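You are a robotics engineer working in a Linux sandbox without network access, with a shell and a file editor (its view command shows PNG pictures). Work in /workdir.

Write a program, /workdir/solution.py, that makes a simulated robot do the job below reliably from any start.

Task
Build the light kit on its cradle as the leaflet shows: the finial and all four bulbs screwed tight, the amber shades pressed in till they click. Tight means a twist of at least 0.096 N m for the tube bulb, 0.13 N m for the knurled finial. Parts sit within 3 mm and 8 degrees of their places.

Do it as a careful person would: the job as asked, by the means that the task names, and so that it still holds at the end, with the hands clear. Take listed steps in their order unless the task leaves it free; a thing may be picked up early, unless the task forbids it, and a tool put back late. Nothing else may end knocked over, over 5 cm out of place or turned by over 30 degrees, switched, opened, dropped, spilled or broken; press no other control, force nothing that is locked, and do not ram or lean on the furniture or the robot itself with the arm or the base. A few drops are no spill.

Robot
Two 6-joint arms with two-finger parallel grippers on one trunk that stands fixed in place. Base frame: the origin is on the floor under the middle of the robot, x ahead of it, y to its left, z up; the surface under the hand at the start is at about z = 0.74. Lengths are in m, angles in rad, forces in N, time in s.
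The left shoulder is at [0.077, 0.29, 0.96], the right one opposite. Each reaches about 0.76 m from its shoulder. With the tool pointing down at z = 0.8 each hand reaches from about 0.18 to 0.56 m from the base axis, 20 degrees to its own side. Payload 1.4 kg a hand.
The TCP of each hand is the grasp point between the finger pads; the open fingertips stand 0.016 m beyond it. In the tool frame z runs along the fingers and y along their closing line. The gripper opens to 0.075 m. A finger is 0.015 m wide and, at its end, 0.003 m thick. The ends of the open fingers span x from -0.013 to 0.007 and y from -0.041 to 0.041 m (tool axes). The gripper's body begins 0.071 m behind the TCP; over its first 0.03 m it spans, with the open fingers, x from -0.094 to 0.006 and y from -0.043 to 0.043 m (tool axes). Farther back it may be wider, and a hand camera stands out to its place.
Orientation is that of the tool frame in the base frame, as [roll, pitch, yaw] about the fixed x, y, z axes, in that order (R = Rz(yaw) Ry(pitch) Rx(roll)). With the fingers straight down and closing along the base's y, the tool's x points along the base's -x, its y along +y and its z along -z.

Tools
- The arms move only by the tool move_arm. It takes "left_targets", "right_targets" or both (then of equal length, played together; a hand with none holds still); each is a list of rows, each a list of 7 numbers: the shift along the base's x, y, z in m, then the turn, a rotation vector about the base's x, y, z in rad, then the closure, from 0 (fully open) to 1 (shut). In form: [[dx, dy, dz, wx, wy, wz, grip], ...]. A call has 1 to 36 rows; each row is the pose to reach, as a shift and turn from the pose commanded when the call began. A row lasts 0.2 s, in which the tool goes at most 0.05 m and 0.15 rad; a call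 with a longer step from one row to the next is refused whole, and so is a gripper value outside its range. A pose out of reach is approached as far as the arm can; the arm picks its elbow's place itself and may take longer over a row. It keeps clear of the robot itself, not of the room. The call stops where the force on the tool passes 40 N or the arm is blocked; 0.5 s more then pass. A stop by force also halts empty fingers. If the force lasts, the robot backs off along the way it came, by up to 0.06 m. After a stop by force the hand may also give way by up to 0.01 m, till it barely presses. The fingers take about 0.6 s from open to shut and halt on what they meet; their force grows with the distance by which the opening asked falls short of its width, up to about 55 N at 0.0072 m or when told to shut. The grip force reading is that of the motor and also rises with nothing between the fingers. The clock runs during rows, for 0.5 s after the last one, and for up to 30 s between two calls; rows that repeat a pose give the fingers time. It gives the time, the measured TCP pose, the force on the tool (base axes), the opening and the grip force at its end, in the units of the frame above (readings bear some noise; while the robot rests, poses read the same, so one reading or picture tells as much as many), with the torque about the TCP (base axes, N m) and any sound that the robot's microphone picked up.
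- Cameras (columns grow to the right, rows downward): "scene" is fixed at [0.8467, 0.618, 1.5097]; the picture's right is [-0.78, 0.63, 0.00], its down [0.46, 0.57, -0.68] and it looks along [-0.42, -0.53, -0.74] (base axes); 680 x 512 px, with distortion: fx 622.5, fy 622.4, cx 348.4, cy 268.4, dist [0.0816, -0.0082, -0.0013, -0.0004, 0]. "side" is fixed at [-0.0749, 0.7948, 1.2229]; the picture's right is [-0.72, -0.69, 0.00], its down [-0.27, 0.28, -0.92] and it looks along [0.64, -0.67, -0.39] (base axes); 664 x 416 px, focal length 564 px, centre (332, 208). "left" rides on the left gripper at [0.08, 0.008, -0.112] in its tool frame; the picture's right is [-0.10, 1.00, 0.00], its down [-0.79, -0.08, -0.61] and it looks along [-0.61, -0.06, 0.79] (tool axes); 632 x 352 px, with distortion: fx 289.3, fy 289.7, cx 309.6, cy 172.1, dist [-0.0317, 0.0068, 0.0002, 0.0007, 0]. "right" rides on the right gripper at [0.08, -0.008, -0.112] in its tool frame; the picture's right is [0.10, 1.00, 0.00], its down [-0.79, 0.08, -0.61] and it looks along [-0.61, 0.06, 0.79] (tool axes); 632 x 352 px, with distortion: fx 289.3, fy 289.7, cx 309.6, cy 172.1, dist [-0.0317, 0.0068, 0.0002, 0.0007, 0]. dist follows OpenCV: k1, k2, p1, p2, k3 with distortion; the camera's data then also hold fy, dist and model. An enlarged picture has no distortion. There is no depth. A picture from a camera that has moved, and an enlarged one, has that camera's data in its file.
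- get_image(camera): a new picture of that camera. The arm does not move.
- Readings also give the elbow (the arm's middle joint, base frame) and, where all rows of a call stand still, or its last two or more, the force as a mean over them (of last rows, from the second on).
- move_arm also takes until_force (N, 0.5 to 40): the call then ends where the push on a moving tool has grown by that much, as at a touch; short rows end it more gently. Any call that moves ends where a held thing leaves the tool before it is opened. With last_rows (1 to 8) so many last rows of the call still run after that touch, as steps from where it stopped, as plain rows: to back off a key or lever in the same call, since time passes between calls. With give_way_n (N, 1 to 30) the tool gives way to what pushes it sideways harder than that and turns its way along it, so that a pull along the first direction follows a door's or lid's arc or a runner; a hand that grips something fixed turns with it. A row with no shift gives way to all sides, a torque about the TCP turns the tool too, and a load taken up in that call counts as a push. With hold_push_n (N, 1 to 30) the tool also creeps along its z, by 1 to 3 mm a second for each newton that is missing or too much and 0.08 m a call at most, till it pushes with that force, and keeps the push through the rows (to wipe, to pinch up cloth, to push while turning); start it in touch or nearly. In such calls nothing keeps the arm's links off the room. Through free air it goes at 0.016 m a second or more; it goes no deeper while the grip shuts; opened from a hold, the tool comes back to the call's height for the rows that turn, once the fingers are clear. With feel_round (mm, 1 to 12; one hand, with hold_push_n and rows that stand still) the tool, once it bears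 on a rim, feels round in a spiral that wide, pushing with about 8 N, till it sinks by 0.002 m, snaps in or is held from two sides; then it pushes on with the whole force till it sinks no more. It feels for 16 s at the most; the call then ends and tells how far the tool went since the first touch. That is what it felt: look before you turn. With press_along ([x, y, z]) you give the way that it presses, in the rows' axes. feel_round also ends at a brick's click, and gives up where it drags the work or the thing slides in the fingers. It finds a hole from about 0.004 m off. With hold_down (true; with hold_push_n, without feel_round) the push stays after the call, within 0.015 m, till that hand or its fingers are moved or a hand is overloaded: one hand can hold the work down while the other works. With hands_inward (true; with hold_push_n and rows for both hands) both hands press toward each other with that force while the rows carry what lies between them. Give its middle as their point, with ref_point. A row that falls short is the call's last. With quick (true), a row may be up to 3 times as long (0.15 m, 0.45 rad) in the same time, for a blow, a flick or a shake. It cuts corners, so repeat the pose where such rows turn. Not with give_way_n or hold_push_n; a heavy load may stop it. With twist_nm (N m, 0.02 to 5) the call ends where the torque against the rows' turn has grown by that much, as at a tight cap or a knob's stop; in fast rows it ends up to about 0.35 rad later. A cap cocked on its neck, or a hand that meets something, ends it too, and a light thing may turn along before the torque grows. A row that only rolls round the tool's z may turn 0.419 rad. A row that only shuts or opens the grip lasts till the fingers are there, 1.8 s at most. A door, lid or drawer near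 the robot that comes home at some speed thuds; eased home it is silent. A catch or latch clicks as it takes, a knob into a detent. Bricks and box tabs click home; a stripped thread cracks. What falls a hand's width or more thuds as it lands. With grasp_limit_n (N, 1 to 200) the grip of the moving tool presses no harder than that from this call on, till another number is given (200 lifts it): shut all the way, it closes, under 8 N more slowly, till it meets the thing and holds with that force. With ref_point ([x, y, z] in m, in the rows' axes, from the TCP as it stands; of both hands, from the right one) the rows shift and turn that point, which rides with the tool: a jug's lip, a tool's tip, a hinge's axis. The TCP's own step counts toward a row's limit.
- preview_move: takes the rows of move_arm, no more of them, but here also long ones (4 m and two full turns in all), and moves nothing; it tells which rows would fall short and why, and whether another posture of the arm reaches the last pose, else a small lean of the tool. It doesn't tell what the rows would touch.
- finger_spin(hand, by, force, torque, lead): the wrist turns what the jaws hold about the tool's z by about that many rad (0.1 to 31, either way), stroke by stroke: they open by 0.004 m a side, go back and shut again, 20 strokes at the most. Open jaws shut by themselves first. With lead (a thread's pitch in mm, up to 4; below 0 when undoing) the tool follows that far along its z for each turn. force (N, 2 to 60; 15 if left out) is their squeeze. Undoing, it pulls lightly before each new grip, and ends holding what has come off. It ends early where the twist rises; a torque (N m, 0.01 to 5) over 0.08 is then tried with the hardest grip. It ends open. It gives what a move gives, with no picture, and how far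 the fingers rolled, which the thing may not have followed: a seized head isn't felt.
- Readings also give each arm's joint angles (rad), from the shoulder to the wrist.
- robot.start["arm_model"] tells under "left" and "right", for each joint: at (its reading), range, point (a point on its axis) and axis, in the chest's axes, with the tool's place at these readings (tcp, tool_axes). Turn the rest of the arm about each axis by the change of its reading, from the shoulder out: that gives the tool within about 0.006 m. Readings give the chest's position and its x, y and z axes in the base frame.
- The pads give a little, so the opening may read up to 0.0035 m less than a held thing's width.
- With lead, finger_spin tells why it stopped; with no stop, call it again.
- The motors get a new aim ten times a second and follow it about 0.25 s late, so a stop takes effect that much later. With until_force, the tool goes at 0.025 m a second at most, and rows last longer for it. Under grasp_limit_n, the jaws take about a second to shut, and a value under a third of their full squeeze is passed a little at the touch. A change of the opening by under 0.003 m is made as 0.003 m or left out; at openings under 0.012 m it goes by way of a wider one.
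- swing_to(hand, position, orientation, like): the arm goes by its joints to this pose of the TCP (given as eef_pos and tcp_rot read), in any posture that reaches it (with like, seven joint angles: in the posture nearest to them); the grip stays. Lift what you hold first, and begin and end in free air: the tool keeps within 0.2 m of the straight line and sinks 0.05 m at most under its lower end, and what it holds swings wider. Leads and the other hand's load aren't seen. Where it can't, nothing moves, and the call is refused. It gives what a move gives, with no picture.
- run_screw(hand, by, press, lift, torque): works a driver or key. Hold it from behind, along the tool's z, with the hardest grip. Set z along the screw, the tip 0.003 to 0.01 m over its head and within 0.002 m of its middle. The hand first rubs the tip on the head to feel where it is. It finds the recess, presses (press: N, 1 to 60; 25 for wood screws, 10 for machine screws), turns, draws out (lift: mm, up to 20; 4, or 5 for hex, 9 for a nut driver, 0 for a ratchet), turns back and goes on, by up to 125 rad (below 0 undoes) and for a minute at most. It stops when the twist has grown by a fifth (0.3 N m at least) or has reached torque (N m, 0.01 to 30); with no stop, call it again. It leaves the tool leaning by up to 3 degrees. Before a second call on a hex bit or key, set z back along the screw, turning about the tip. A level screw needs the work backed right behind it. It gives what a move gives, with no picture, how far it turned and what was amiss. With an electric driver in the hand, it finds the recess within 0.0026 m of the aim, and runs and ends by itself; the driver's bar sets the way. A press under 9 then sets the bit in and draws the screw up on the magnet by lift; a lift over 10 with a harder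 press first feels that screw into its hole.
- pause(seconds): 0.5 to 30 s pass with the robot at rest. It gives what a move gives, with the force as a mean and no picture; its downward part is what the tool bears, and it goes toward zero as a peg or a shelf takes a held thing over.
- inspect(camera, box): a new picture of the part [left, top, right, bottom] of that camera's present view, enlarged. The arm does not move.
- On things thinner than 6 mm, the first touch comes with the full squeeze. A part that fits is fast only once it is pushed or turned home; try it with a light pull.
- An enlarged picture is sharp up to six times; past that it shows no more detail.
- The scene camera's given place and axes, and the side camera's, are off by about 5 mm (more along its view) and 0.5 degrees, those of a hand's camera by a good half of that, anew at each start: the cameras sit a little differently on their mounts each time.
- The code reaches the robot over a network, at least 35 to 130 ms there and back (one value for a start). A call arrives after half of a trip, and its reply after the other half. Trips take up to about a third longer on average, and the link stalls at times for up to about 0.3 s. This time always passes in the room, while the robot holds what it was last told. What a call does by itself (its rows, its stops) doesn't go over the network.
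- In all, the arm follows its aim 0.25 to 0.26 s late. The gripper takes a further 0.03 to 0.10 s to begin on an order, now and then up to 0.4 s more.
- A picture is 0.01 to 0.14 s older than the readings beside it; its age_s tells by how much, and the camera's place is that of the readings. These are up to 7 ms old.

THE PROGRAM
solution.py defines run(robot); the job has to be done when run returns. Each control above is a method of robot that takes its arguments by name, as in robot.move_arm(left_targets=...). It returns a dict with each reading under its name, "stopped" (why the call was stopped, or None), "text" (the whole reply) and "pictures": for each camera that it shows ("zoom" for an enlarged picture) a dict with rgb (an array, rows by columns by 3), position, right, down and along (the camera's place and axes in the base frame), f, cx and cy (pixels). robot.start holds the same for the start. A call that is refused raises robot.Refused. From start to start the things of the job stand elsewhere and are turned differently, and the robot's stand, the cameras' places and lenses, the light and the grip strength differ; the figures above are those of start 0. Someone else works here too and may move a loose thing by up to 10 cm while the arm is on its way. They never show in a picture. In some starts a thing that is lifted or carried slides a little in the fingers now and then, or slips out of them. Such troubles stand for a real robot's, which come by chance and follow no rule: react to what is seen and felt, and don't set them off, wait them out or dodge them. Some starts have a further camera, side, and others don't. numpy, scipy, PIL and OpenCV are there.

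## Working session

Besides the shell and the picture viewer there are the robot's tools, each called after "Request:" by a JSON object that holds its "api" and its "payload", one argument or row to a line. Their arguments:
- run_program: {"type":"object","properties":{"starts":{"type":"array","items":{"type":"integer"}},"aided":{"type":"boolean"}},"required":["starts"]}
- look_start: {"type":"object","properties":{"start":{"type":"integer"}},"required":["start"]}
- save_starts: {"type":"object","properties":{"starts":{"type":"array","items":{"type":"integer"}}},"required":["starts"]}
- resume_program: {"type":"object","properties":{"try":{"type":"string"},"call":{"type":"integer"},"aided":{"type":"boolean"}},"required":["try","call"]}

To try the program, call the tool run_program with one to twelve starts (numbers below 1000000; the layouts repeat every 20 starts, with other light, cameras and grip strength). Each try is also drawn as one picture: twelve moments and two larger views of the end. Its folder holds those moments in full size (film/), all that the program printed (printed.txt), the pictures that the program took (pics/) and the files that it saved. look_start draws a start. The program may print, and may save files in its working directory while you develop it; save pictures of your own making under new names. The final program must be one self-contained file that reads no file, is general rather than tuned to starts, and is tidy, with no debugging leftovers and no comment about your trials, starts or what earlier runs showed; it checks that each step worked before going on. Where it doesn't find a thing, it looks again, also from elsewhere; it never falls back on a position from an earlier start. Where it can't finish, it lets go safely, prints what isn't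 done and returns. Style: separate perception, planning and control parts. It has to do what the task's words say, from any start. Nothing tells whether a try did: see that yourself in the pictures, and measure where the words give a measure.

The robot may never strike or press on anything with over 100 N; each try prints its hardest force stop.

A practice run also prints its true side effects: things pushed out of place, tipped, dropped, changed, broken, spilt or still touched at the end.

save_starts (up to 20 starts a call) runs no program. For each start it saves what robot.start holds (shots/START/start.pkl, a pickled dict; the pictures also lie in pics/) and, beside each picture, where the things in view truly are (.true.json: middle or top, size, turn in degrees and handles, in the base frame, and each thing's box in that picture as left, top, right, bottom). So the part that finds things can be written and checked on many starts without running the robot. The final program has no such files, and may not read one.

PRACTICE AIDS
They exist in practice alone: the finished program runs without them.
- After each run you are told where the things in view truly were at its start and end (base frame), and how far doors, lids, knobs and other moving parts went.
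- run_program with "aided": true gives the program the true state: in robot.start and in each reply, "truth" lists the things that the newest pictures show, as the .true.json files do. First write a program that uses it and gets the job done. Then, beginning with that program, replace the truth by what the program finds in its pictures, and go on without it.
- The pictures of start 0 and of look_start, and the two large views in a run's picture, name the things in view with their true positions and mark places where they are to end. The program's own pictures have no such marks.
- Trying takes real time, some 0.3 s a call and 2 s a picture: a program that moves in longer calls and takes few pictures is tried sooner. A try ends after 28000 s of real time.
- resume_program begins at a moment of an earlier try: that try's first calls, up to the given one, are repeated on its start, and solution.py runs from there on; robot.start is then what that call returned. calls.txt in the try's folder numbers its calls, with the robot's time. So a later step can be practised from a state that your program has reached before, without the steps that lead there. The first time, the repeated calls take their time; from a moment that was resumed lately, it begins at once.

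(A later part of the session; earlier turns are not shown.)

View /workdir/runs/023_start17/film.png

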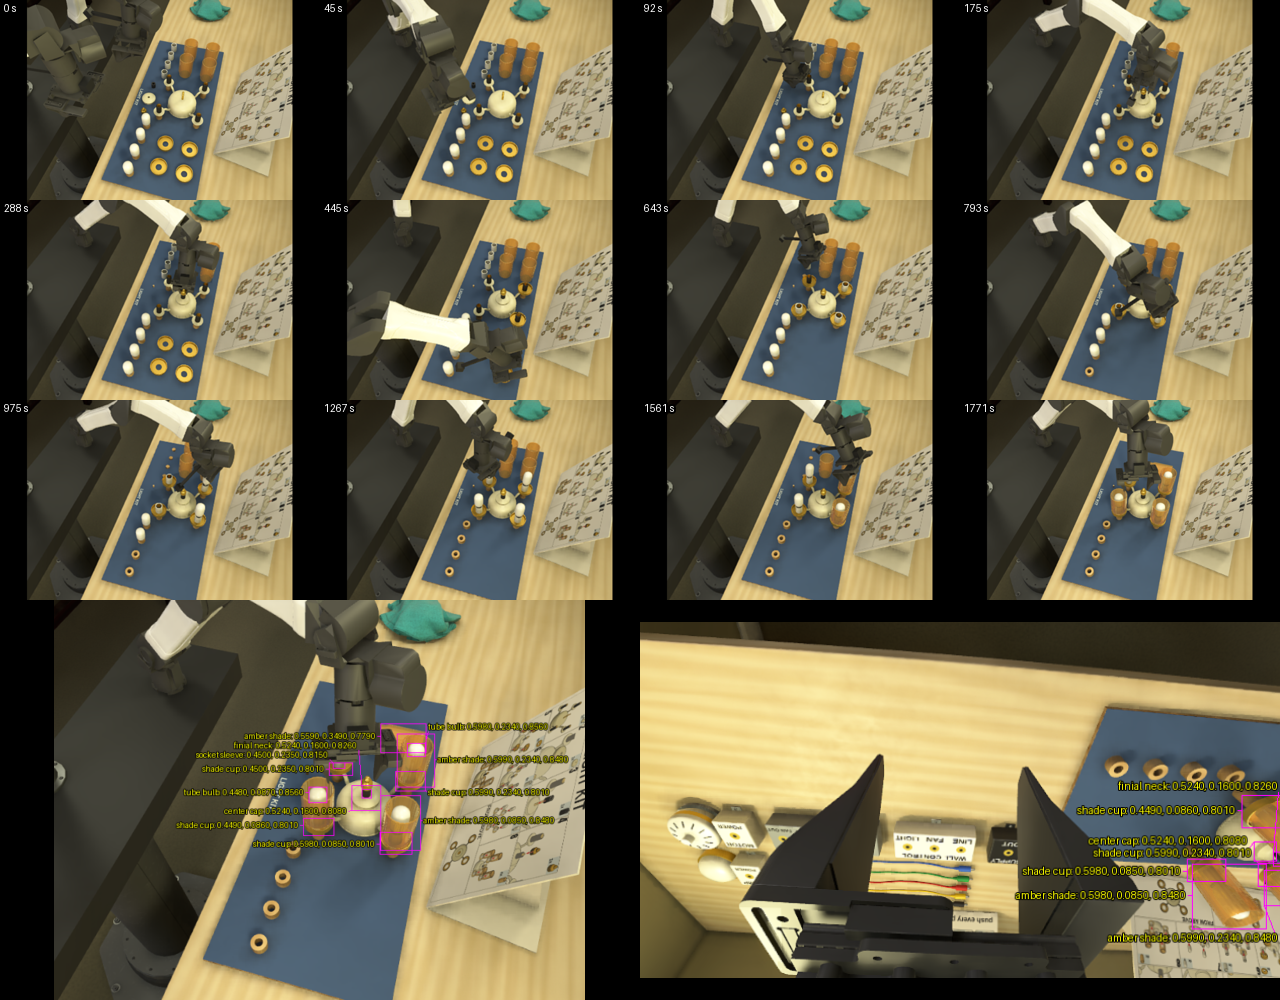

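```bash
cd /workdir; wc -l dev/s*.py dev/devkit.py; cat dev/s1_base.py dev/s2_models.py
```

```text
  105 dev/s1_base.py
  171 dev/s2_models.py
  330 dev/s3_vision.py
  478 dev/s4_belief.py
  305 dev/s5_plan.py
  166 dev/s6_control.py
  277 dev/s7_job.py
   10 dev/show.py
   12 dev/sv.py
   94 dev/devkit.py
 1948 total
"""Builds the four-lamp light kit on its cradle.

Order of the leaflet: centre cap, neck, finial, shade cups, sleeves, bulbs, shades.

The file has these parts: geometry, models of the things, perception, planning,
control, and the job itself. Lengths are in m and angles in rad, unless a name
or a docstring says mm or degrees. A pose is a 4 x 4 matrix.
"""
import functools
import itertools
from dataclasses import dataclass

import cv2
import numpy as np
from scipy.linalg import block_diag
from scipy.spatial import ConvexHull
from scipy.spatial.transform import Rotation

# ============================================================================
# Geometry
# ============================================================================

MM = 0.001
DEG = np.pi / 180
UP = np.array([0.0, 0.0, 1.0])


def norm(v):
    return np.linalg.norm(v, axis=-1)


def unit(v):
    return v / np.maximum(norm(v), 1e-12)[..., None]


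def turn(rotvec):
    return Rotation.from_rotvec(rotvec).as_matrix()


def rotvec(R):
    return Rotation.from_matrix(R).as_rotvec()


def pose(R=np.eye(3), p=(0, 0, 0)):
    T = np.zeros(np.broadcast_shapes(np.shape(R)[:-2], np.shape(p)[:-1]) + (4, 4))
    T[..., :3, :3], T[..., :3, 3], T[..., 3, 3] = R, p, 1
    return T


def inv(T):
    return pose(T[:3, :3].T, -T[:3, :3].T @ T[:3, 3])


def carry(T, points):
    """The points as pose T places them; a stack of poses gives a stack of results."""
    points = np.asarray(points)
    origin = T[..., :3, 3] if points.ndim == 1 else T[..., None, :3, 3]
    return points @ np.swapaxes(T[..., :3, :3], -1, -2) + origin


def shifted(T, by):
    return pose(T[..., :3, :3], T[..., :3, 3] + by)


def moved(T, twist):
    """T shifted by twist[:3] and turned about its own origin by twist[3:]."""
    return pose(turn(twist[3:]) @ T[:3, :3], T[:3, 3] + twist[:3])


def gap(A, B):
    """The twist that takes pose A to pose B."""
    return np.r_[B[:3, 3] - A[:3, 3], rotvec(B[:3, :3] @ A[:3, :3].T)]


def hinge(point, by):
    """The motion that turns about a point by a rotation vector."""
    R = turn(by)
    return pose(R, point - R @ point)


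def between(a, b):
    """The shortest rotation vector that takes direction a to direction b."""
    axis = np.cross(a, b)
    return unit(axis) * np.arctan2(norm(axis), a @ b)


def angle_about(axis, a, b):
    """The angle by which direction a has to turn about an axis to face like b."""
    return np.arctan2((axis * np.cross(a, b)).sum(-1), (a * b).sum(-1) - (a * axis).sum(-1) * (b * axis).sum(-1))


def twist_map(R, origin):
    """Turns a twist about `origin`, given in the axes R, into one about the world's origin."""
    return np.block([[R, np.cross(origin, R.T).T], [np.zeros((3, 3)), R]])


def nearest_rotation(M):
    u, _, vt = np.linalg.svd(M)
    return u @ vt


def hand_axes(yaw, lean):
    """Tool axes with a level closing line; the fingers lean from straight down toward yaw."""
    return turn(np.multiply.outer(yaw, UP)) @ turn([0, -lean, 0]) @ np.diag([-1.0, 1.0, -1.0])


# ============================================================================
# Models of the things
# ============================================================================

COLOURS = {name: np.array(rgb, float) for name, rgb in dict(
    cream=(235, 230, 185), white=(240, 240, 228), black=(50, 50, 45), brass=(225, 175, 65),
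    wood=(165, 115, 60), amber=(200, 125, 40), board=(62, 86, 115), table=(235, 208, 145),
    hole=(70, 65, 45), grey=(170, 165, 145), rim=(330, 260, 90)).items()}


class Shape:
    """A solid of revolution about z.

    Each row is (radius, height, colour) in mm; the rows go from below up the
    outside, and a row's colour holds until the next row. A clear shape lets light
    through, a shiny one mirrors its surroundings, and a rounded one has no creases.
    """

    def __init__(self, *rows, clear=False, shiny=False, rounded=False):
        self.clear, self.shiny = clear, shiny
        self.paint = np.array([COLOURS[row[2]] for row in rows[:-1]])
        profile = np.array([row[:2] for row in rows], float) * MM
        self.r, self.z = profile.T
        step = np.diff(profile, axis=0)
        self.normal = unit(step[:, ::-1] * (1, -1))
        self.rise = np.where(np.abs(step[:, 1]) < 1e-5, 1e-5, step[:, 1])
        self.slope = step[:, 0] / self.rise
        self.radius, self.height = self.r.max(), self.z.max()
        before, after = np.roll(self.normal, 1, axis=0), self.normal
        self.crease = ((before * after).sum(1) < np.cos(36 * DEG)) & (not rounded) | \
                      (np.roll(self.paint, 1, axis=0) != self.paint).any(1)

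    def contour(self, eye, spacing):
        """Points and tangents of the outline and the creases, as seen from the point eye."""
        far, bearing = np.hypot(*eye[:2]), np.arctan2(eye[1], eye[0])
        out = []
        for i, (nr, nz) in enumerate(self.normal):
            r, z = self.r[i], self.z[i]
            if r > MM:
                count = max(10, int(2 * np.pi * r / spacing))
                a = np.arange(count) * 2 * np.pi / count
                seen = [n[0] * (far * np.cos(a) - r) + n[1] * (eye[2] - z) > 0 for n in self.normal[[i - 1, i]]]
                a = a[seen[0] | seen[1] if self.crease[i] else seen[0] ^ seen[1]] + bearing
                c, s = np.cos(a), np.sin(a)
                out.append(np.c_[r * c, r * s, z + 0 * a, -s, c, 0 * a, i + 0 * a])
            grazing = (r - nz * (eye[2] - z) / nr) / far if nr > 0.05 else 2
            if abs(grazing) < 1:
                dr, dz = self.r[i + 1] - r, self.z[i + 1] - z
                count = max(1, round(np.hypot(dr, dz) / spacing))
                f = (np.arange(count) + 0.5) / count
                for a in bearing + np.arccos(grazing) * np.array([-1, 1]):
                    way = np.array([dr * np.cos(a), dr * np.sin(a), dz])
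                    points = (r * np.cos(a), r * np.sin(a), z) + f[:, None] * way
                    out.append(np.c_[points, np.tile(unit(way), (count, 1)), i + f])
        out = np.vstack(out)
        self.last = out[:, 6]  # DEV
        return out[:, :3], out[:, 3:6]

    def crossings(self, eye, rays):
        """Distance at which each ray enters through each band of the profile (inf: it doesn't)."""
        r_eye = self.r[:-1] + self.slope * (eye[2] - self.z[:-1])
        widen = rays[:, 2:] * self.slope
        a = (rays[:, :2] ** 2).sum(1)[:, None] - widen ** 2
        b = (rays[:, :2] @ eye[:2])[:, None] - r_eye * widen
        disc = b * b - a * (eye[:2] @ eye[:2] - r_eye ** 2)
        t = (-b - np.sign(self.rise) * np.sqrt(np.abs(disc))) / a
        share = (eye[2] + t * rays[:, 2:] - self.z[:-1]) / self.rise
        return np.where((disc > 0) & (share >= 0) & (share <= 1) & (t > 0), t, np.inf)


SHAPES = dict(
    cap=Shape((4.5, 0, "cream"), (28, 0, "grey"), (28, 8, "cream"), (23, 12.3, "cream"), (12, 13.8, "cream"),
              (4.5, 14, "hole"), (4.5, 0, None)),
    neck=Shape((4.5, 0, "black"), (9, 0, "black"), (9, 22, "black"), (4.5, 22, "black"), (4.5, 0, None)),
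    finial=Shape((0, 0, "brass"), (9.2, 0, "brass"), (11, 2.5, "brass"), (11, 14, "brass"), (9.5, 17, "brass"),
                 (5, 20, "brass"), (6.2, 24, "brass"), (3.9, 29.1, "brass"), (0, 30.9, None),
                 shiny=True, rounded=True),
    cup=Shape((10.9, 0, "brass"), (29, 0, "brass"), (29, 12.8, "brass"), (27.6, 12.8, "brass"), (27.6, 2, "brass"),
              (10.9, 2, "brass"), (10.9, 0, None)),
    sleeve=Shape((10.7, 0, "white"), (13, 0, "white"), (13, 34, "white"), (10.7, 34, "grey"), (10.7, 0, None)),
    bulb=Shape((0, 0, "grey"), (7, 0, "grey"), (7, 14, "white"), (9.6, 18.5, "white"), (14.5, 25.5, "white"),
               (16, 31.4, "white"), (16, 62.2, "white"), (14.5, 69.2, "white"), (9.2, 74.6, "white"),
               (5, 76.2, "white"), (0, 76.4, None)),
    shade=Shape((24.2, 0, "amber"), (25.3, 0, "amber"), (25.3, 11.5, "amber"), (29.4, 21.5, "amber"),
                (29.4, 100, "rim"), (26.5, 100, "amber"), (26.5, 21.5, "amber"), (24.2, 11.5, "amber"),
                (24.2, 0, None), clear=True),
    holder=Shape((7.7, 0, "wood"), (14, 0, "wood"), (14, 18, "wood"), (7.7, 18, "wood"), (7.7, 0, None)),
    body=Shape((0, 0, "cream"), (57, 0, "cream"), (57, 3.8, "cream"), (56, 5, "cream"), (56, 32, "cream"),
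               (53, 42, "cream"), (47.7, 46.5, "cream"), (42, 49.8, "cream"), (25, 51.5, "cream"), (0, 52, None)),
    stud=Shape((0, 52, "brass"), (3.9, 52, "brass"), (3.9, 95.8, "brass"), (1.7, 97.5, "brass"), (0, 97.5, None), rounded=True),
    socket=Shape((0, 0, "wood"), (12, 0, "wood"), (12, 42, "cream"), (21, 42, "grey"), (21, 46, "cream"),
                 (10, 46, "black"), (10, 81.6, "black"), (8.9, 83.8, "black"), (7.8, 83.8, "brass"),
                 (7.8, 65.5, "brass"), (0, 65.5, None)),
)

# The kit's own frame lies on the board under the stud; x points away from the board's lettering.
SOCKET_SPOTS = 0.105 * np.sqrt(0.5) * np.array([[1, -1, 0], [1, 1, 0], [-1, -1, 0], [-1, 1, 0]])
BOARD = np.array([[-0.195, -0.359], [0.124, -0.359], [0.124, 0.359], [-0.195, 0.359]])
GROUND = BOARD.min(0) - 0.05, BOARD.max(0) + (0.015, 0.08)    # free table; the leaflet stands behind it
TABLE = -9 * MM

# A finger, in tool axes, with y counted outward from its gripping face.
FINGER_BLOCKS = [np.array(block) * MM for block in (
    [(x, y, z) for x, z, thick in ((7, 16, 3), (-9, 16, 3), (7, -16, 9), (-36, -16, 9)) for y in (0, thick)],
    [(x, y, z) for x, z, thick in ((7, -16, 9), (-36, -16, 9), (7, -52, 25), (-70, -52, 25),
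                                   (7, -70, 26), (-94, -70, 26)) for y in (0, thick)])]
PALM_BLOCK = np.array(list(itertools.product((-94, 7), (-50, 50), (-101, -63)))) * MM
# Its straight edges that the hand camera sees: two ends, and a point on the finger's side of the edge.
FINGER_EDGES = np.array([[(5.6, 3.67, 10.2), (5.7, 7.82, -12.5), (0, 2, -10)],
                         [(5.9, 10.8, -19.6), (5.7, 23.5, -49.5), (0, 5, -30)],
                         [(-7.8, -0.28, 12.7), (-41.4, 1.31, -24.2), (0, 4, -20)],
                         [(6.51, 0.87, 13.7), (6.65, 2.43, 14.34), (0, 2, 0)]]) * MM


def on_finger(points, side, opening):
    return points * (1, side, 1) + (0, side * opening / 2, 0)


class Linkage:
    """The six joints of an arm, in the base frame: a swing, three parallel hinges, and two at the wrist."""
    JOINTS = [0, 1, 3, 4, 5, 6]
    WEIGHTS = (15.0, 10.0, 4.0, 8.0)    # N: upper arm, forearm, wrist, hand
    STIFFNESS = np.array([80.0, 80.0, 80.0, 10.0, 10.0, 10.0])  # N m per rad

    def __init__(self, model, chest):
        self.rest, self.range = (np.array(model[key], float)[self.JOINTS] for key in ("at", "range"))
        self.points = carry(chest, np.array(model["point"])[self.JOINTS])
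        self.axes = unit(np.array(model["axis"], float)[self.JOINTS]) @ chest[:3, :3].T
        self.home = chest @ pose(nearest_rotation(np.array(model["tool_axes"]).T), model["tcp"])
        self.wrist = self.points[5] + self.axes[5] * ((self.points[4] - self.points[5]) @ self.axes[5])

    def forward(self, angles):
        """The tool's pose, and a point and the direction of each joint's axis."""
        T, points, axes = np.eye(4), [], []
        for point, axis, angle in zip(self.points, self.axes, angles - self.rest):
            points.append(carry(T, point))
            axes.append(T[:3, :3] @ axis)
            T = T @ hinge(point, axis * angle)
        return T @ self.home, np.array(points), np.array(axes)

    def loads(self, angles):
        """The torque that the arm's own weight puts on each joint."""
        tool, p, axes = self.forward(angles)
        centres = np.array([(p[1] + p[2]) / 2, (p[2] + p[3]) / 2, p[4], carry(tool, (-0.044, 0, -0.11))])
        moments = np.cross(centres - p[:, None], -UP) * np.array(self.WEIGHTS)[:, None]
        borne = np.array([1, 2, 3, 5]) >= np.arange(6)[:, None]
        return ((moments * borne[..., None]).sum(1) * axes).sum(1)

    def torques(self, angles, force):
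        """The torque that a force on the tool puts on each joint."""
        tool, p, axes = self.forward(angles)
        return (np.cross(tool[:3, 3] - p, force) * axes).sum(1)

    def inverse(self, tools):
        """Joint angles for a stack of tool poses, and how far the elbow is bent (0: out of reach)."""
        p, a = self.points, self.axes
        motion = tools @ inv(self.home)
        swing = angle_about(a[0], self.wrist - p[0], carry(motion, self.wrist) - p[0])
        motion = hinge(p[0], -swing[:, None] * a[0]) @ motion
        finger_way = motion[:, :3, :3] @ a[5]
        pitch = angle_about(a[1], a[5], finger_way)
        tilt = turn(pitch[:, None] * a[1])
        side = angle_about(tilt @ a[4], tilt @ a[5], finger_way)
        roll = angle_about(finger_way, tilt @ a[4], motion[:, :3, :3] @ a[4])
        span = carry(motion, self.wrist) - tilt @ (self.wrist - p[3]) - p[1]
        upper, fore = p[2] - p[1], p[3] - p[2]
        bend = np.arccos(np.clip((norm(span) ** 2 - upper @ upper - fore @ fore) / (2 * norm(upper) * norm(fore)), -1, 1))
        elbow = bend - angle_about(a[1], upper, fore)
        lift = angle_about(a[1], upper + turn(elbow[:, None] * a[1]) @ fore, span)
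        return self.rest + np.c_[swing, lift, elbow, pitch - lift - elbow, side, roll], bend
```

```bash
cd /workdir; cat dev/s5_plan.py
```

```text
# ============================================================================
# Planning
# ============================================================================


@dataclass
class Grip:
    """How a kind of part is held."""
    heights: tuple      # mm above its foot at which the pads may meet it, the best first
    floor: float        # mm above its foot under which the fingers stay
    force: float        # N


GRIPS = dict(cap=Grip((5,), 1.5, 20), neck=Grip((13,), 3, 18), finial=Grip((9,), 1.5, 60), cup=Grip((8,), 1.5, 18),
             sleeve=Grip((24,), 12, 15), bulb=Grip((46,), 25, 20), shade=Grip((78, 65), 30, 45))
FINGER_ROOM = 7 * MM
THREADS = dict(finial=(1.33 * MM, 0.13), bulb=(2.55 * MM, 0.096))     # pitch, and the twist in N m that is tight


@dataclass(eq=False)
class Place:
    """Where a part belongs."""
    name: str
    kind: str
    foot: np.ndarray        # of the part when it is home
    rest: float             # height at which its foot comes to rest, before it is screwed or pressed home
    entries: np.ndarray     # heights at which its foot has to go over or into something
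    part: Thing = None      # the part that sits there

    def at(self, height):
        return np.r_[self.foot[:2], height]


def leaflet():
    """The places in the order in which they are filled; far sockets first, since the hand reaches over the near ones."""
    centre = {"": 0 * UP}
    sockets = dict(zip(("far right ", "far left ", "near right ", "near left "), SOCKET_SPOTS))
    return [Place(name + kind, kind, spot + UP * home * MM, rest * MM, np.array(entries) * MM)
            for kind, spots, home, rest, entries in (
                ("cap", centre, 52, 52, [97.5]), ("neck", centre, 66, 66, [97.5]), ("finial", centre, 88, 95.5, [97.5]),
                ("cup", sockets, 46, 46, [83.8]), ("sleeve", sockets, 48.2, 48.2, [83.8]),
                ("bulb", sockets, 69, 76.2, [83.8]), ("shade", sockets, 48, 49.2, [146, 59]))
            for name, spot in spots.items()]


def spare_place(kind, foot):
    """A place on the board; a threaded part stands there in its holder."""
    return Place("board", kind, foot, foot[2], np.array([foot[2] + 15 * MM * (kind in THREADS)]))


def grasp_pose(kind, height, yaw, lean):
    """The tool's pose about an upright part whose foot is at the origin."""
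    axes = hand_axes(yaw, lean)
    tip_drop = (16 * np.cos(lean) + 7 * abs(np.sin(lean))) * MM
    along_pad = max(0.0, (GRIPS[kind].floor * MM + tip_drop - height) / np.cos(lean))
    return pose(axes, UP * height - axes[..., 2] * along_pad)


def holding_pose(part, foot, yaw, lean):
    """The tool's pose in which the part between its fingers is upright, with its foot at a point."""
    axes = hand_axes(yaw, lean)
    axes = turn(between(axes @ part.local[:3, 2], UP)) @ axes
    return pose(axes, foot - axes @ part.local[:3, 3])


def approach_rise(kind, height):
    """How far over its grip a hand waits while it looks at a part."""
    return SHAPES[kind].height - height + 30 * MM


def open_width(kind):
    return min(2 * (SHAPES[kind].radius + FINGER_ROOM), 0.075)


def wire_points(corners, spacing):
    """Points along the lines between all pairs of corners."""
    return np.vstack([np.linspace(a, b, 2 + int(norm(b - a) / spacing)) for a, b in itertools.combinations(corners, 2)])


def hand_points(opening):
    """Points that stand for the hand, its camera and the wrist, in tool axes."""
    fingers = [wire_points(on_finger(block, side, opening), spacing * MM)
               for block, spacing in zip(FINGER_BLOCKS, (6, 15)) for side in (-1, 1)]
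    camera = np.array(list(itertools.product((66, 102), (-24, 24), (-134, -98)))) * MM
    stick = np.array(list(itertools.product((-10, 70), (-14, 14), (-108,)))) * MM
    rail = np.array(list(itertools.product((-80, 7), (-70, 70), (-70,)))) * MM
    return np.vstack(fingers + [wire_points(corners, 12 * MM) for corners in (camera, stick, rail)])


class Relief:
    """How high things stand over each spot of the table, with their sides pushed out by a margin."""
    CORNER, CELLS = np.array([-0.55, -0.85]), (900, 1700)

    def __init__(self, solids, margin):
        x, y = (self.CORNER[k] + np.arange(self.CELLS[k]) * MM for k in (0, 1))
        self.top = np.full(self.CELLS, TABLE, np.float32)
        (near, right), (far, left) = BOARD.min(0) - margin, BOARD.max(0) + margin
        self.top[np.ix_((x > near) & (x < far), (y > right) & (y < left))] = 0
        self.top[:, (y < right - 0.04) | (y > left + 0.08)] = 0.04
        leaflet = x - (BOARD[:, 0].max() + 0.015 - margin)
        self.top = np.maximum(self.top, np.where(leaflet > 0, np.minimum(0.02 + 2.5 * leaflet, 0.3), TABLE)[:, None],
                              dtype=np.float32)
        discs = []
        for solid in solids:
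            r, z = solid.shape.r, solid.shape.z
            share = np.linspace(0, len(r) - 1, 1 + (len(r) - 1) * (1 if solid.axis[2] > 0.99 else 6))
            for radius, height in zip(*(np.interp(share, np.arange(len(r)), values) for values in (r, z))):
                centre = solid.foot + solid.axis * height
                discs.append((centre[2] + radius * norm(solid.axis[:2]), *centre[:2], radius + margin))
        for top, *centre, radius in sorted(discs):
            cv2.circle(self.top, self.cell(np.array(centre))[::-1].tolist(), round(radius / MM), top, -1)

    def cell(self, spots):
        return np.clip(np.round((spots - self.CORNER) / MM).astype(int), 0, np.array(self.CELLS) - 1)

    def headroom(self, tools, points):
        """How far each of a stack of tool poses could sink before one of its points met something."""
        placed = carry(tools, points)
        cell = self.cell(placed[..., :2])
        return (placed[..., 2] - self.top[cell[..., 0], cell[..., 1]]).min(-1)


def joint_room(arm, tools):
    """How far, in rad, the arm stays from its limits and from a stretched elbow at each of a stack of poses."""
    angles, bend = arm.angles_for(tools)
    low, high = arm.linkage.range.T
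    return np.minimum(np.minimum(angles - low, high - angles).min(1), (bend - 0.4) / 2)


def within_limits(arm, tools):
    """A stack of poses, each turned about its TCP as far as is needed to keep the joints off their ends."""
    low, high = arm.linkage.range.T
    tools = np.array(tools)
    for _ in range(5):
        angles = arm.angles_for(tools)[0]
        excess = angles - np.clip(angles, low + 0.05, high - 0.05)
        for k in np.flatnonzero(excess.any(1)):
            axes = arm.linkage.forward(angles[k])[2] @ arm.foot.pose[:3, :3].T
            tools[k] = moved(tools[k], np.r_[0, 0, 0, -0.6 * excess[k] @ axes])
    return tools


YAWS = np.arange(-160, 161, 5) * DEG
LEANS = np.arange(0, 56, 5) * DEG


class Site:
    """A spot at which a part is taken or set down, with what stands round it."""

    def __init__(self, kind, foot, rise, solids):
        """`rise` is how far the hand has to go up to get clear of the spot."""
        self.kind, self.foot, self.rise = kind, foot, rise
        solids = solids + [Solid(kind, pose(p=foot))]
        self.tight, self.wide = Relief(solids, 3 * MM), Relief(solids, 10 * MM)
        self.points = hand_points(open_width(kind))
        self.bulk = self.points[self.points[:, 2] < -0.045]
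        self.costs = functools.cache(self.costs)

    def costs(self, arm, height, lean):
        """What it costs to work here at each of YAWS; inf where the hand doesn't fit or the arm doesn't reach."""
        tools = shifted(grasp_pose(self.kind, height, YAWS, lean), self.foot)
        room = np.minimum(joint_room(arm, tools), joint_room(arm, shifted(tools, UP * self.rise)))
        cost = np.full(len(YAWS), np.inf)
        ok = np.flatnonzero(room > 0.08)
        if len(ok):
            tools, outward = tools[ok], self.foot - arm.shoulder
            fits = (self.tight.headroom(tools, self.points) > 0.5 * MM) & (self.tight.headroom(tools, self.bulk) > 4 * MM)
            cramped = np.clip(1 - self.wide.headroom(tools, self.bulk) / (10 * MM), 0, 1)
            cost[ok] = np.where(fits, cramped + 5 * np.maximum(0.25 - room[ok], 0)
                                + 0.3 * (YAWS[ok] - np.arctan2(outward[1], outward[0])) ** 2, np.inf)
        return cost


def widest_sweep(costs):
    """The ends, as yaws, of the longest run of yaws that can all be used."""
    runs = [list(run) for usable, run in itertools.groupby(range(len(YAWS)), lambda k: costs[k] < np.inf) if usable]
    run = max(runs, key=len, default=[0])
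    return YAWS[run[0]], YAWS[run[-1]]


@dataclass
class Transfer:
    """How one arm takes a part and sets it down."""
    cost: float
    arm: Arm
    height: float
    lean: float
    take_yaw: float
    put_yaw: float
    sweep: tuple


def plan_transfer(arm, source, target, screwed=False):
    """The best way for an arm to bring a part from one site to another, or None."""
    best = None
    for (rank, height), lean in itertools.product(enumerate(GRIPS[source.kind].heights), LEANS):
        put = target.costs(arm, height * MM, lean)
        if put.min() == np.inf:
            continue
        take, sweep = source.costs(arm, height * MM, lean), widest_sweep(put)
        cost = take.min() + put.min() + 0.3 * rank + 1.5 * lean ** 2
        if screwed:
            cost += 1.5 / (sweep[1] - sweep[0]) if sweep[1] - sweep[0] > 35 * DEG else np.inf
        if cost < (best.cost if best else np.inf):
            best = Transfer(cost, arm, height * MM, lean, YAWS[take.argmin()], YAWS[put.argmin()], sweep)
    return best


def standing_site(scene, part):
    return Site(part.kind, part.foot, approach_rise(part.kind, GRIPS[part.kind].heights[0] * MM), scene.without(part))


def plan_supply(scene, place, active):
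    """Which loose part to bring where next to fill a place: the part, the place it goes to, and the transfer.

    If no arm can bring one all the way, a part goes to a spot on the board from which the other arm can.
    """
    parts = [thing for thing in scene.things if thing.kind == place.kind and not thing.mounted]
    parts = [part for part in parts if norm((part.foot - place.foot)[:2]) < 0.03] or parts
    if not parts:
        return None
    screwed, others = place.kind in THREADS, scene.without(parts[0]) if len(parts) == 1 else scene.things
    target = Site(place.kind, place.at(place.rest), place.entries[0] - place.rest + 0.02, others)
    sources = {part: standing_site(scene, part) for part in parts}
    options = []
    for part, arm in itertools.product(parts, scene.arms.values()):
        if plan := plan_transfer(arm, sources[part], target, screwed):
            options.append((plan.cost + 0.3 * (arm is not active) - 3 * norm(part.foot - arm.shoulder), part, plan))
    if options:
        _, part, plan = min(options, key=lambda option: option[0])
        return part, place, plan
    midway = np.mean([arm.shoulder for arm in scene.arms.values()], 0) + (0.35, 0, 0)
    spots = [spot for spot in grid(BOARD.min(0) + 0.03, BOARD.max(0) - 0.03, 0.015) if scene.has_room(place.kind, spot, 0.016)]
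    for spot in sorted(spots, key=lambda s: norm(s - midway))[:60]:
        between_site = Site(place.kind, spot, 0.06, scene.things)
        for part, (first, second) in itertools.product(parts, itertools.permutations(scene.arms.values())):
            onward = plan_transfer(second, between_site, target, screwed)
            if onward and (plan := plan_transfer(first, sources[part], between_site)):
                options.append((plan.cost + onward.cost, part, plan, spot))
        if len(options) >= 8:
            break
    if not options:
        return None
    _, part, plan, spot = min(options, key=lambda option: option[0])
    return part, spare_place(place.kind, spot), plan


def plan_work(scene, place, active):
    """The best way to grip the part at a place in order to screw or press it home, or None."""
    sites = standing_site(scene, place.part), Site(place.kind, place.part.foot, 0.01, scene.without(place.part))
    plans = [plan for arm in scene.arms.values() if (plan := plan_transfer(arm, *sites, place.kind in THREADS))]
    return min(plans, key=lambda plan: plan.cost + (plan.arm is not active), default=None)


def yaw_of(tool):
    return np.arctan2(-tool[0, 1], tool[1, 1])


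def lean_of(tool):
    return np.arctan2(-tool[2, 0], -tool[2, 2])


def blend(start, goal, shares):
    """Poses between two others; the yaw never passes through the backward direction."""
    yaws = yaw_of(start), yaw_of(goal)
    a, b = (turn(-yaw * UP) @ T[:3, :3] for yaw, T in zip(yaws, (start, goal)))
    shares = np.asarray(shares)[:, None]
    axes = turn((yaws[0] + shares * (yaws[1] - yaws[0])) * UP) @ turn(shares * rotvec(b @ a.T)) @ a
    return pose(axes, start[:3, 3] + shares * (goal[:3, 3] - start[:3, 3]))


def plan_route(start, goal, points, relief):
    """Poses that lead straight up from `start`, in a low arch over a relief, and straight down to `goal`."""
    shares = np.linspace(0, 1, 60)
    route = blend(start, goal, shares)
    needed = route[:, 2, 3] + np.maximum(25 * MM - relief.headroom(route, points), 0)
    corners = np.vstack([np.c_[shares, needed], (0.5, -10)])
    arch = np.sort(ConvexHull(corners).vertices)[:-1]
    route[:, 2, 3] = np.interp(shares, *corners[arch].T)
    return np.concatenate([[start], route, [goal]])


def pace(route, speed, turning):
    """Poses along a route, one for each row: at most `speed` m and `turning` rad apart, slower at its ends."""
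    steps = np.array([gap(a, b) for a, b in zip(route, route[1:])])
    clock = np.r_[0, np.cumsum(np.maximum(norm(steps[:, :3]) / speed, norm(steps[:, 3:]) / turning) + 1e-9)]
    rows = np.arange(int(np.ceil(clock[-1] + 1.5 * min(clock[-1] / 2, 1) ** 2)))
    pushes = np.minimum(np.minimum(rows + 1.5, rows[::-1] + 1.5) / 3, 1)
    times = np.cumsum(pushes) / pushes.sum() * clock[-1]
    index = np.minimum(np.searchsorted(clock, times) - 1, len(steps) - 1)
    return np.array([moved(route[k], steps[k] * (t - clock[k]) / (clock[k + 1] - clock[k])) for k, t in zip(index, times)])


def viewpoint(arm, spot, swing=0.0):
    """A pose, high over everything, from which the hand's camera sees a spot on the ground; or None."""
    outward = spot - arm.shoulder
    for back, lean in itertools.product((0, 0.05, 0.1, 0.2), LEANS[:6]):
        axes = hand_axes(np.arctan2(outward[1], outward[0]) + swing, lean)
        place = spot - axes @ (-0.07, 0, 0.22) - back * unit(outward * (1, 1, 0))
        tool = pose(axes, np.r_[place[:2], 0.21])
        if joint_room(arm, tool[None])[0] > 0.1:
            return tool
    return None
```

```bash
cd /workdir; cat dev/s7_job.py
```

```text
# ============================================================================
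# The job
# ============================================================================


class Job:
    """Takes the steps of the leaflet one by one, checks each, and mends what goes wrong."""
    ATTEMPTS = 7
    PARKING = dict(left=(0.27, 0.48, 1.02), right=(0.27, -0.42, 1.02))     # in the base frame
    SURVEY = np.array([(x, y, 0) for x in (-0.1, 0.03) for y in (0, 0.22, -0.22)])

    def __init__(self, robot):
        self.robot, self.scene = robot, Scene(robot)
        self.hands = {name: Hand(robot, self.scene, name) for name in self.scene.arms}
        self.hand = None            # the one at work
        self.calibrated = []
        self.todo = leaflet()
        self.setbacks = 0           # at the present place
        self.origin = None          # where the carried part was taken

    # ---- getting to know the scene

    def park(self, hand):
        hand.travel(self.scene.base.pose @ pose(hand_axes(0, 0), self.PARKING[hand.name]))

    def use(self, arm):
        """Puts an arm to work, and the other one out of its way."""
        if self.hand is not self.hands[arm.name]:
            self.hand = self.hands[arm.name]
            self.park(next(hand for hand in self.hands.values() if hand is not self.hand))
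        if self.scene.things and arm not in self.calibrated:
            self.calibrate(arm)

    def calibrate(self, arm):
        """Learns how an arm, its fingers and its camera differ from their readings."""
        views = [viewpoint(arm, np.zeros(3), swing) for swing in (0, 0.6, -0.6)]
        for index, view in enumerate(view for view in views if view is not None):
            self.hand.travel(view)
            self.scene.look(arm, self.scene.things[0])
            for width in (0.022, 0.045, 0.075) * (index == 0):
                self.hand.open(width)
                self.scene.look_at_fingers(arm)
        self.calibrated.append(arm)
        DEV.say('mount', gap(arm.given_mount, arm.camera.local) * 1000)  # DEV

    def watch(self, spot, swing=0.0):
        """Brings a hand's camera over a spot; tells whether one gets there."""
        for arm in sorted(self.scene.arms.values(), key=lambda a: not self.hand or a is not self.hand.arm):
            if viewpoint(arm, spot, swing) is not None:
                self.use(arm)
                self.hand.travel(viewpoint(arm, spot, swing))
                return True
        return False

    def find_kit(self):
        for swing, side in itertools.product((0, 0.5), (0.15, -0.15, 0.45, -0.45)):
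            if self.watch(np.array([0, side, 0]), swing) and self.scene.find_kit(self.hand.arm):
                return
        raise Setback("the kit isn't to be seen")

    def find_parts(self):
        """Looks round till all parts are accounted for."""
        for swing, spot in itertools.product((0, 0.6, -0.6), [*self.scene.lost, *self.SURVEY]):
            if self.scene.missing() and self.watch(spot, swing):
                self.scene.discover(self.hand.arm, GROUND if swing else (BOARD.min(0), BOARD.max(0)))
        self.scene.lost = []
        DEV.missing(self)  # DEV

    # ---- bringing a part to its place

    def grip(self, part, plan, look):
        """Closes the fingers round a part; `look` finds it anew and tells whether it is there."""
        hand = self.hand

        def grasp(rise):
            return shifted(grasp_pose(part.kind, plan.height, plan.take_yaw, plan.lean), part.foot + UP * rise)

        def check():
            if not look(hand.arm, part):
                self.scene.forget(part)
                raise Setback(f"the {part.kind} isn't where it was")
            DEV.tell('seen', part)  # DEV

        above = approach_rise(part.kind, plan.height)
        hand.set_opening(open_width(part.kind))
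        hand.travel(grasp(above))
        check()
        if self.scene.missing() and not self.setbacks:
            raise Setback("a part has been moved")
        hand.settle(grasp(above), 3 * MM, 6 * MM)
        hand.glide(grasp(7 * MM), until_force=8)
        check()
        DEV.say('line', gap(hand.pose, grasp(7 * MM)) * 1000)  # DEV
        if norm(gap(hand.pose, grasp(7 * MM))[:3]) > 12 * MM:
            raise Setback(f"the {hand.name} hand is off its line")
        hand.settle(grasp(0), 1.5 * MM, 1.5 * MM)
        hand.squeeze(part.kind)

    def take(self, part, plan):
        hand = self.hand
        self.grip(part, plan, self.scene.look_at_standing)
        self.origin = spare_place(part.kind, part.foot.copy())
        self.scene.attach(hand.arm, part, plan.height)
        hand.part = part
        hand.glide(shifted(hand.pose, UP * 40 * MM))
        self.check_hold(plan)

    def check_hold(self, plan):
        """Looks at the carried part; fails if it is gone or has slid too far."""
        hand, part = self.hand, self.hand.part
        seen = self.scene.look_at_held(hand.arm, part)
        DEV.tell('held', part)  # DEV
        slide = carry(inv(part.pose), hand.pose[:3, 3])[2] - grasp_pose(part.kind, plan.height, 0, plan.lean)[2, 3]
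        if slide > 6 * MM:
            raise Setback(f"the {part.kind} slid in the fingers")

    def insert(self, place, lean, yaw):
        """Carries the part over a place and lowers it there, looking before each narrow passage."""
        hand, part = self.hand, self.hand.part

        def at(height):
            return holding_pose(part, place.at(height), yaw, lean)

        hand.travel(at(place.entries[0] + 15 * MM))
        for entry, floor in zip(place.entries, [*place.entries[1:] + 15 * MM, place.rest]):
            for _ in range(5):
                for rise, sideways in ((10 * MM, 2 * MM), (5 * MM, 0.9 * MM)):
                    self.scene.look_at_held(hand.arm, part)
                    hand.settle(at(entry + rise), sideways, 3 * MM)
                DEV.tell('over', part)  # DEV
                hand.lower(at(floor - 6 * MM))
                DEV.tell('down', part)  # DEV
                if abs(part.foot[2] - floor) < 3.5 * MM or floor > part.foot[2] > place.rest:
                    break
                hand.glide(at(entry + 10 * MM))
            else:
                raise Setback(f"the {part.kind} doesn't go down onto the {place.name}")

    def release(self, place):
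        """Lets go of the carried part, backs off, and checks that it sits at a place."""
        hand, part = self.hand, self.hand.part
        hand.open(open_width(part.kind))
        part.put(pose(p=place.at(place.rest)), spread((0.5, 0.5, 1.5), 0.5))
        hand.glide(shifted(hand.pose, UP * 25 * MM))
        self.scene.look_at_mounted(hand.arm, part)
        DEV.tell('released', part)  # DEV
        if part.foot[2] > place.rest + 2.5 * MM:
            raise Setback(f"the {part.kind} sits too high")

    def supply(self, place):
        """Brings a loose part to its place, if need be by way of a spot where the other arm takes over."""
        for _ in range(2):
            found = plan_supply(self.scene, place, self.hand.arm)
            if not found:
                raise Setback(f"no {place.kind} is within reach")
            part, goal, plan = found
            DEV.plan(part, goal, plan)  # DEV
            self.use(plan.arm)
            self.take(part, plan)
            screwed = goal is place and place.kind in THREADS
            self.insert(goal, plan.lean, plan.sweep[1] if screwed else plan.put_yaw)
            if screwed:
                self.hand.turn_screw(place, plan.sweep[0], push=2)
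            self.release(goal)
            if goal is place:
                place.part, part.mounted = part, True
                return
        raise Setback(f"the {place.kind} didn't get to its place")

    # ---- making it fast

    def regrip(self, place):
        """Grips the part at a place in the way that is best for working on it; gives that plan."""
        plan = plan_work(self.scene, place, self.hand.arm)
        if not plan:
            raise Setback(f"the {place.name} is out of reach")
        DEV.plan(place.part, place, plan)  # DEV
        self.use(plan.arm)
        self.grip(place.part, plan, self.scene.look_at_mounted)
        return plan

    def screw_down(self, place):
        """Turns a threaded part, stroke by stroke, till it is both down and tight."""
        plan, part = self.regrip(place), place.part
        hand, (pitch, tight) = self.hand, THREADS[place.kind]

        def grasp(yaw):
            return shifted(grasp_pose(part.kind, plan.height, yaw, plan.lean), part.foot)

        turns = 2 + 1.5 * (part.foot[2] - place.foot[2]) / pitch
        for _ in range(2 + int(2 * np.pi * turns / np.ptp(plan.sweep))):
            twist = hand.tighten(place, plan.sweep[0]) if hand.turn_screw(place, plan.sweep[0]) else 0
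            DEV.say('stroke', (plan.sweep[1] - yaw_of(hand.pose)) // DEG, 'twist %.2f %.2f' % (hand.twist, twist), 'w %.1f' % (hand.arm.opening * 1000), end=' ')  # DEV
            hand.open(open_width(part.kind))
            part.put(pose(p=place.at(part.foot[2])), spread((0.2, 0.2, 1.5), 0.3))
            hand.follow(grasp(np.linspace(yaw_of(hand.pose), plan.sweep[1], 3 + int(np.ptp(plan.sweep) / 0.13))[1:]))
            self.scene.look(hand.arm, part)
            print('z %.1f sup %.2f' % (part.foot[2] * 1000, part.support))  # DEV
            if twist > tight + 0.1 and part.foot[2] < place.foot[2] + 1.2 * MM:
                return
            hand.settle(grasp(plan.sweep[1]), 1.5 * MM, 2 * MM)
            hand.squeeze(part.kind)
        raise Setback(f"the {place.name} doesn't get tight")

    def press_home(self, place):
        """Presses a shade into its cup, harder each time, till it clicks."""
        self.regrip(place)
        hand, clicked = self.hand, False
        for force in (24, 30, 36):
            hand.press(force)
            clicked = "snap" in hand.heard or "click" in hand.heard
            if clicked:
                break
        hand.open(open_width(place.kind))
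        hand.glide(shifted(hand.pose, UP * 25 * MM))
        self.scene.look_at_mounted(hand.arm, place.part)
        DEV.tell('pressed', place.part)  # DEV
        if not clicked:
            raise Setback(f"the {place.name} doesn't click")

    # ---- the whole

    def recover(self):
        """Gets the hand empty and clear after a setback."""
        hand = self.hand
        if hand.part and hand.holds(hand.part.kind):
            self.insert(self.origin, lean_of(hand.pose), yaw_of(hand.pose))
            self.release(self.origin)
            return
        if hand.part:
            self.scene.forget(hand.part)
        hand.open(min(max(hand.arm.opening + 2 * FINGER_ROOM, 0.03), 0.075) if hand.closure == 1 else hand.arm.opening)
        hand.glide(shifted(hand.pose, UP * 40 * MM))

    def fill(self, place):
        if not self.scene.things:
            self.find_kit()
        if self.scene.missing():
            self.find_parts()
        if place not in self.todo: raise Setback('skipped')  # DEV
        if place.part not in self.scene.things:
            self.supply(place)
        if place.kind in THREADS:
            self.screw_down(place)
        elif place.kind == "shade":
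            self.press_home(place)

    def attempt(self, step, *arguments):
        """Takes a step; tells whether it went well."""
        try:
            step(*arguments)
            return True
        except (Setback, self.robot.Refused) as trouble:
            print("Setback:", trouble)
            return False

    def work(self):
        while self.todo and self.setbacks < self.ATTEMPTS:
            if self.attempt(self.fill, self.todo[0]):
                print("Done:", self.todo.pop(0).name)
                self.setbacks = 0
                DEV.save(self)  # DEV
                if DEV.enough(self): return  # DEV
            else:
                self.setbacks += 1
                DEV.setback(self)  # DEV
                any(self.attempt(self.recover) for _ in range(3))
        for hand in self.hands.values():
            self.attempt(self.park, hand)
        print("Not done: " + ", ".join(place.name for place in self.todo) if self.todo else "The light kit is built.")


def run(robot):
    return DEV.run(robot)  # DEV
    Job(robot).work()
```

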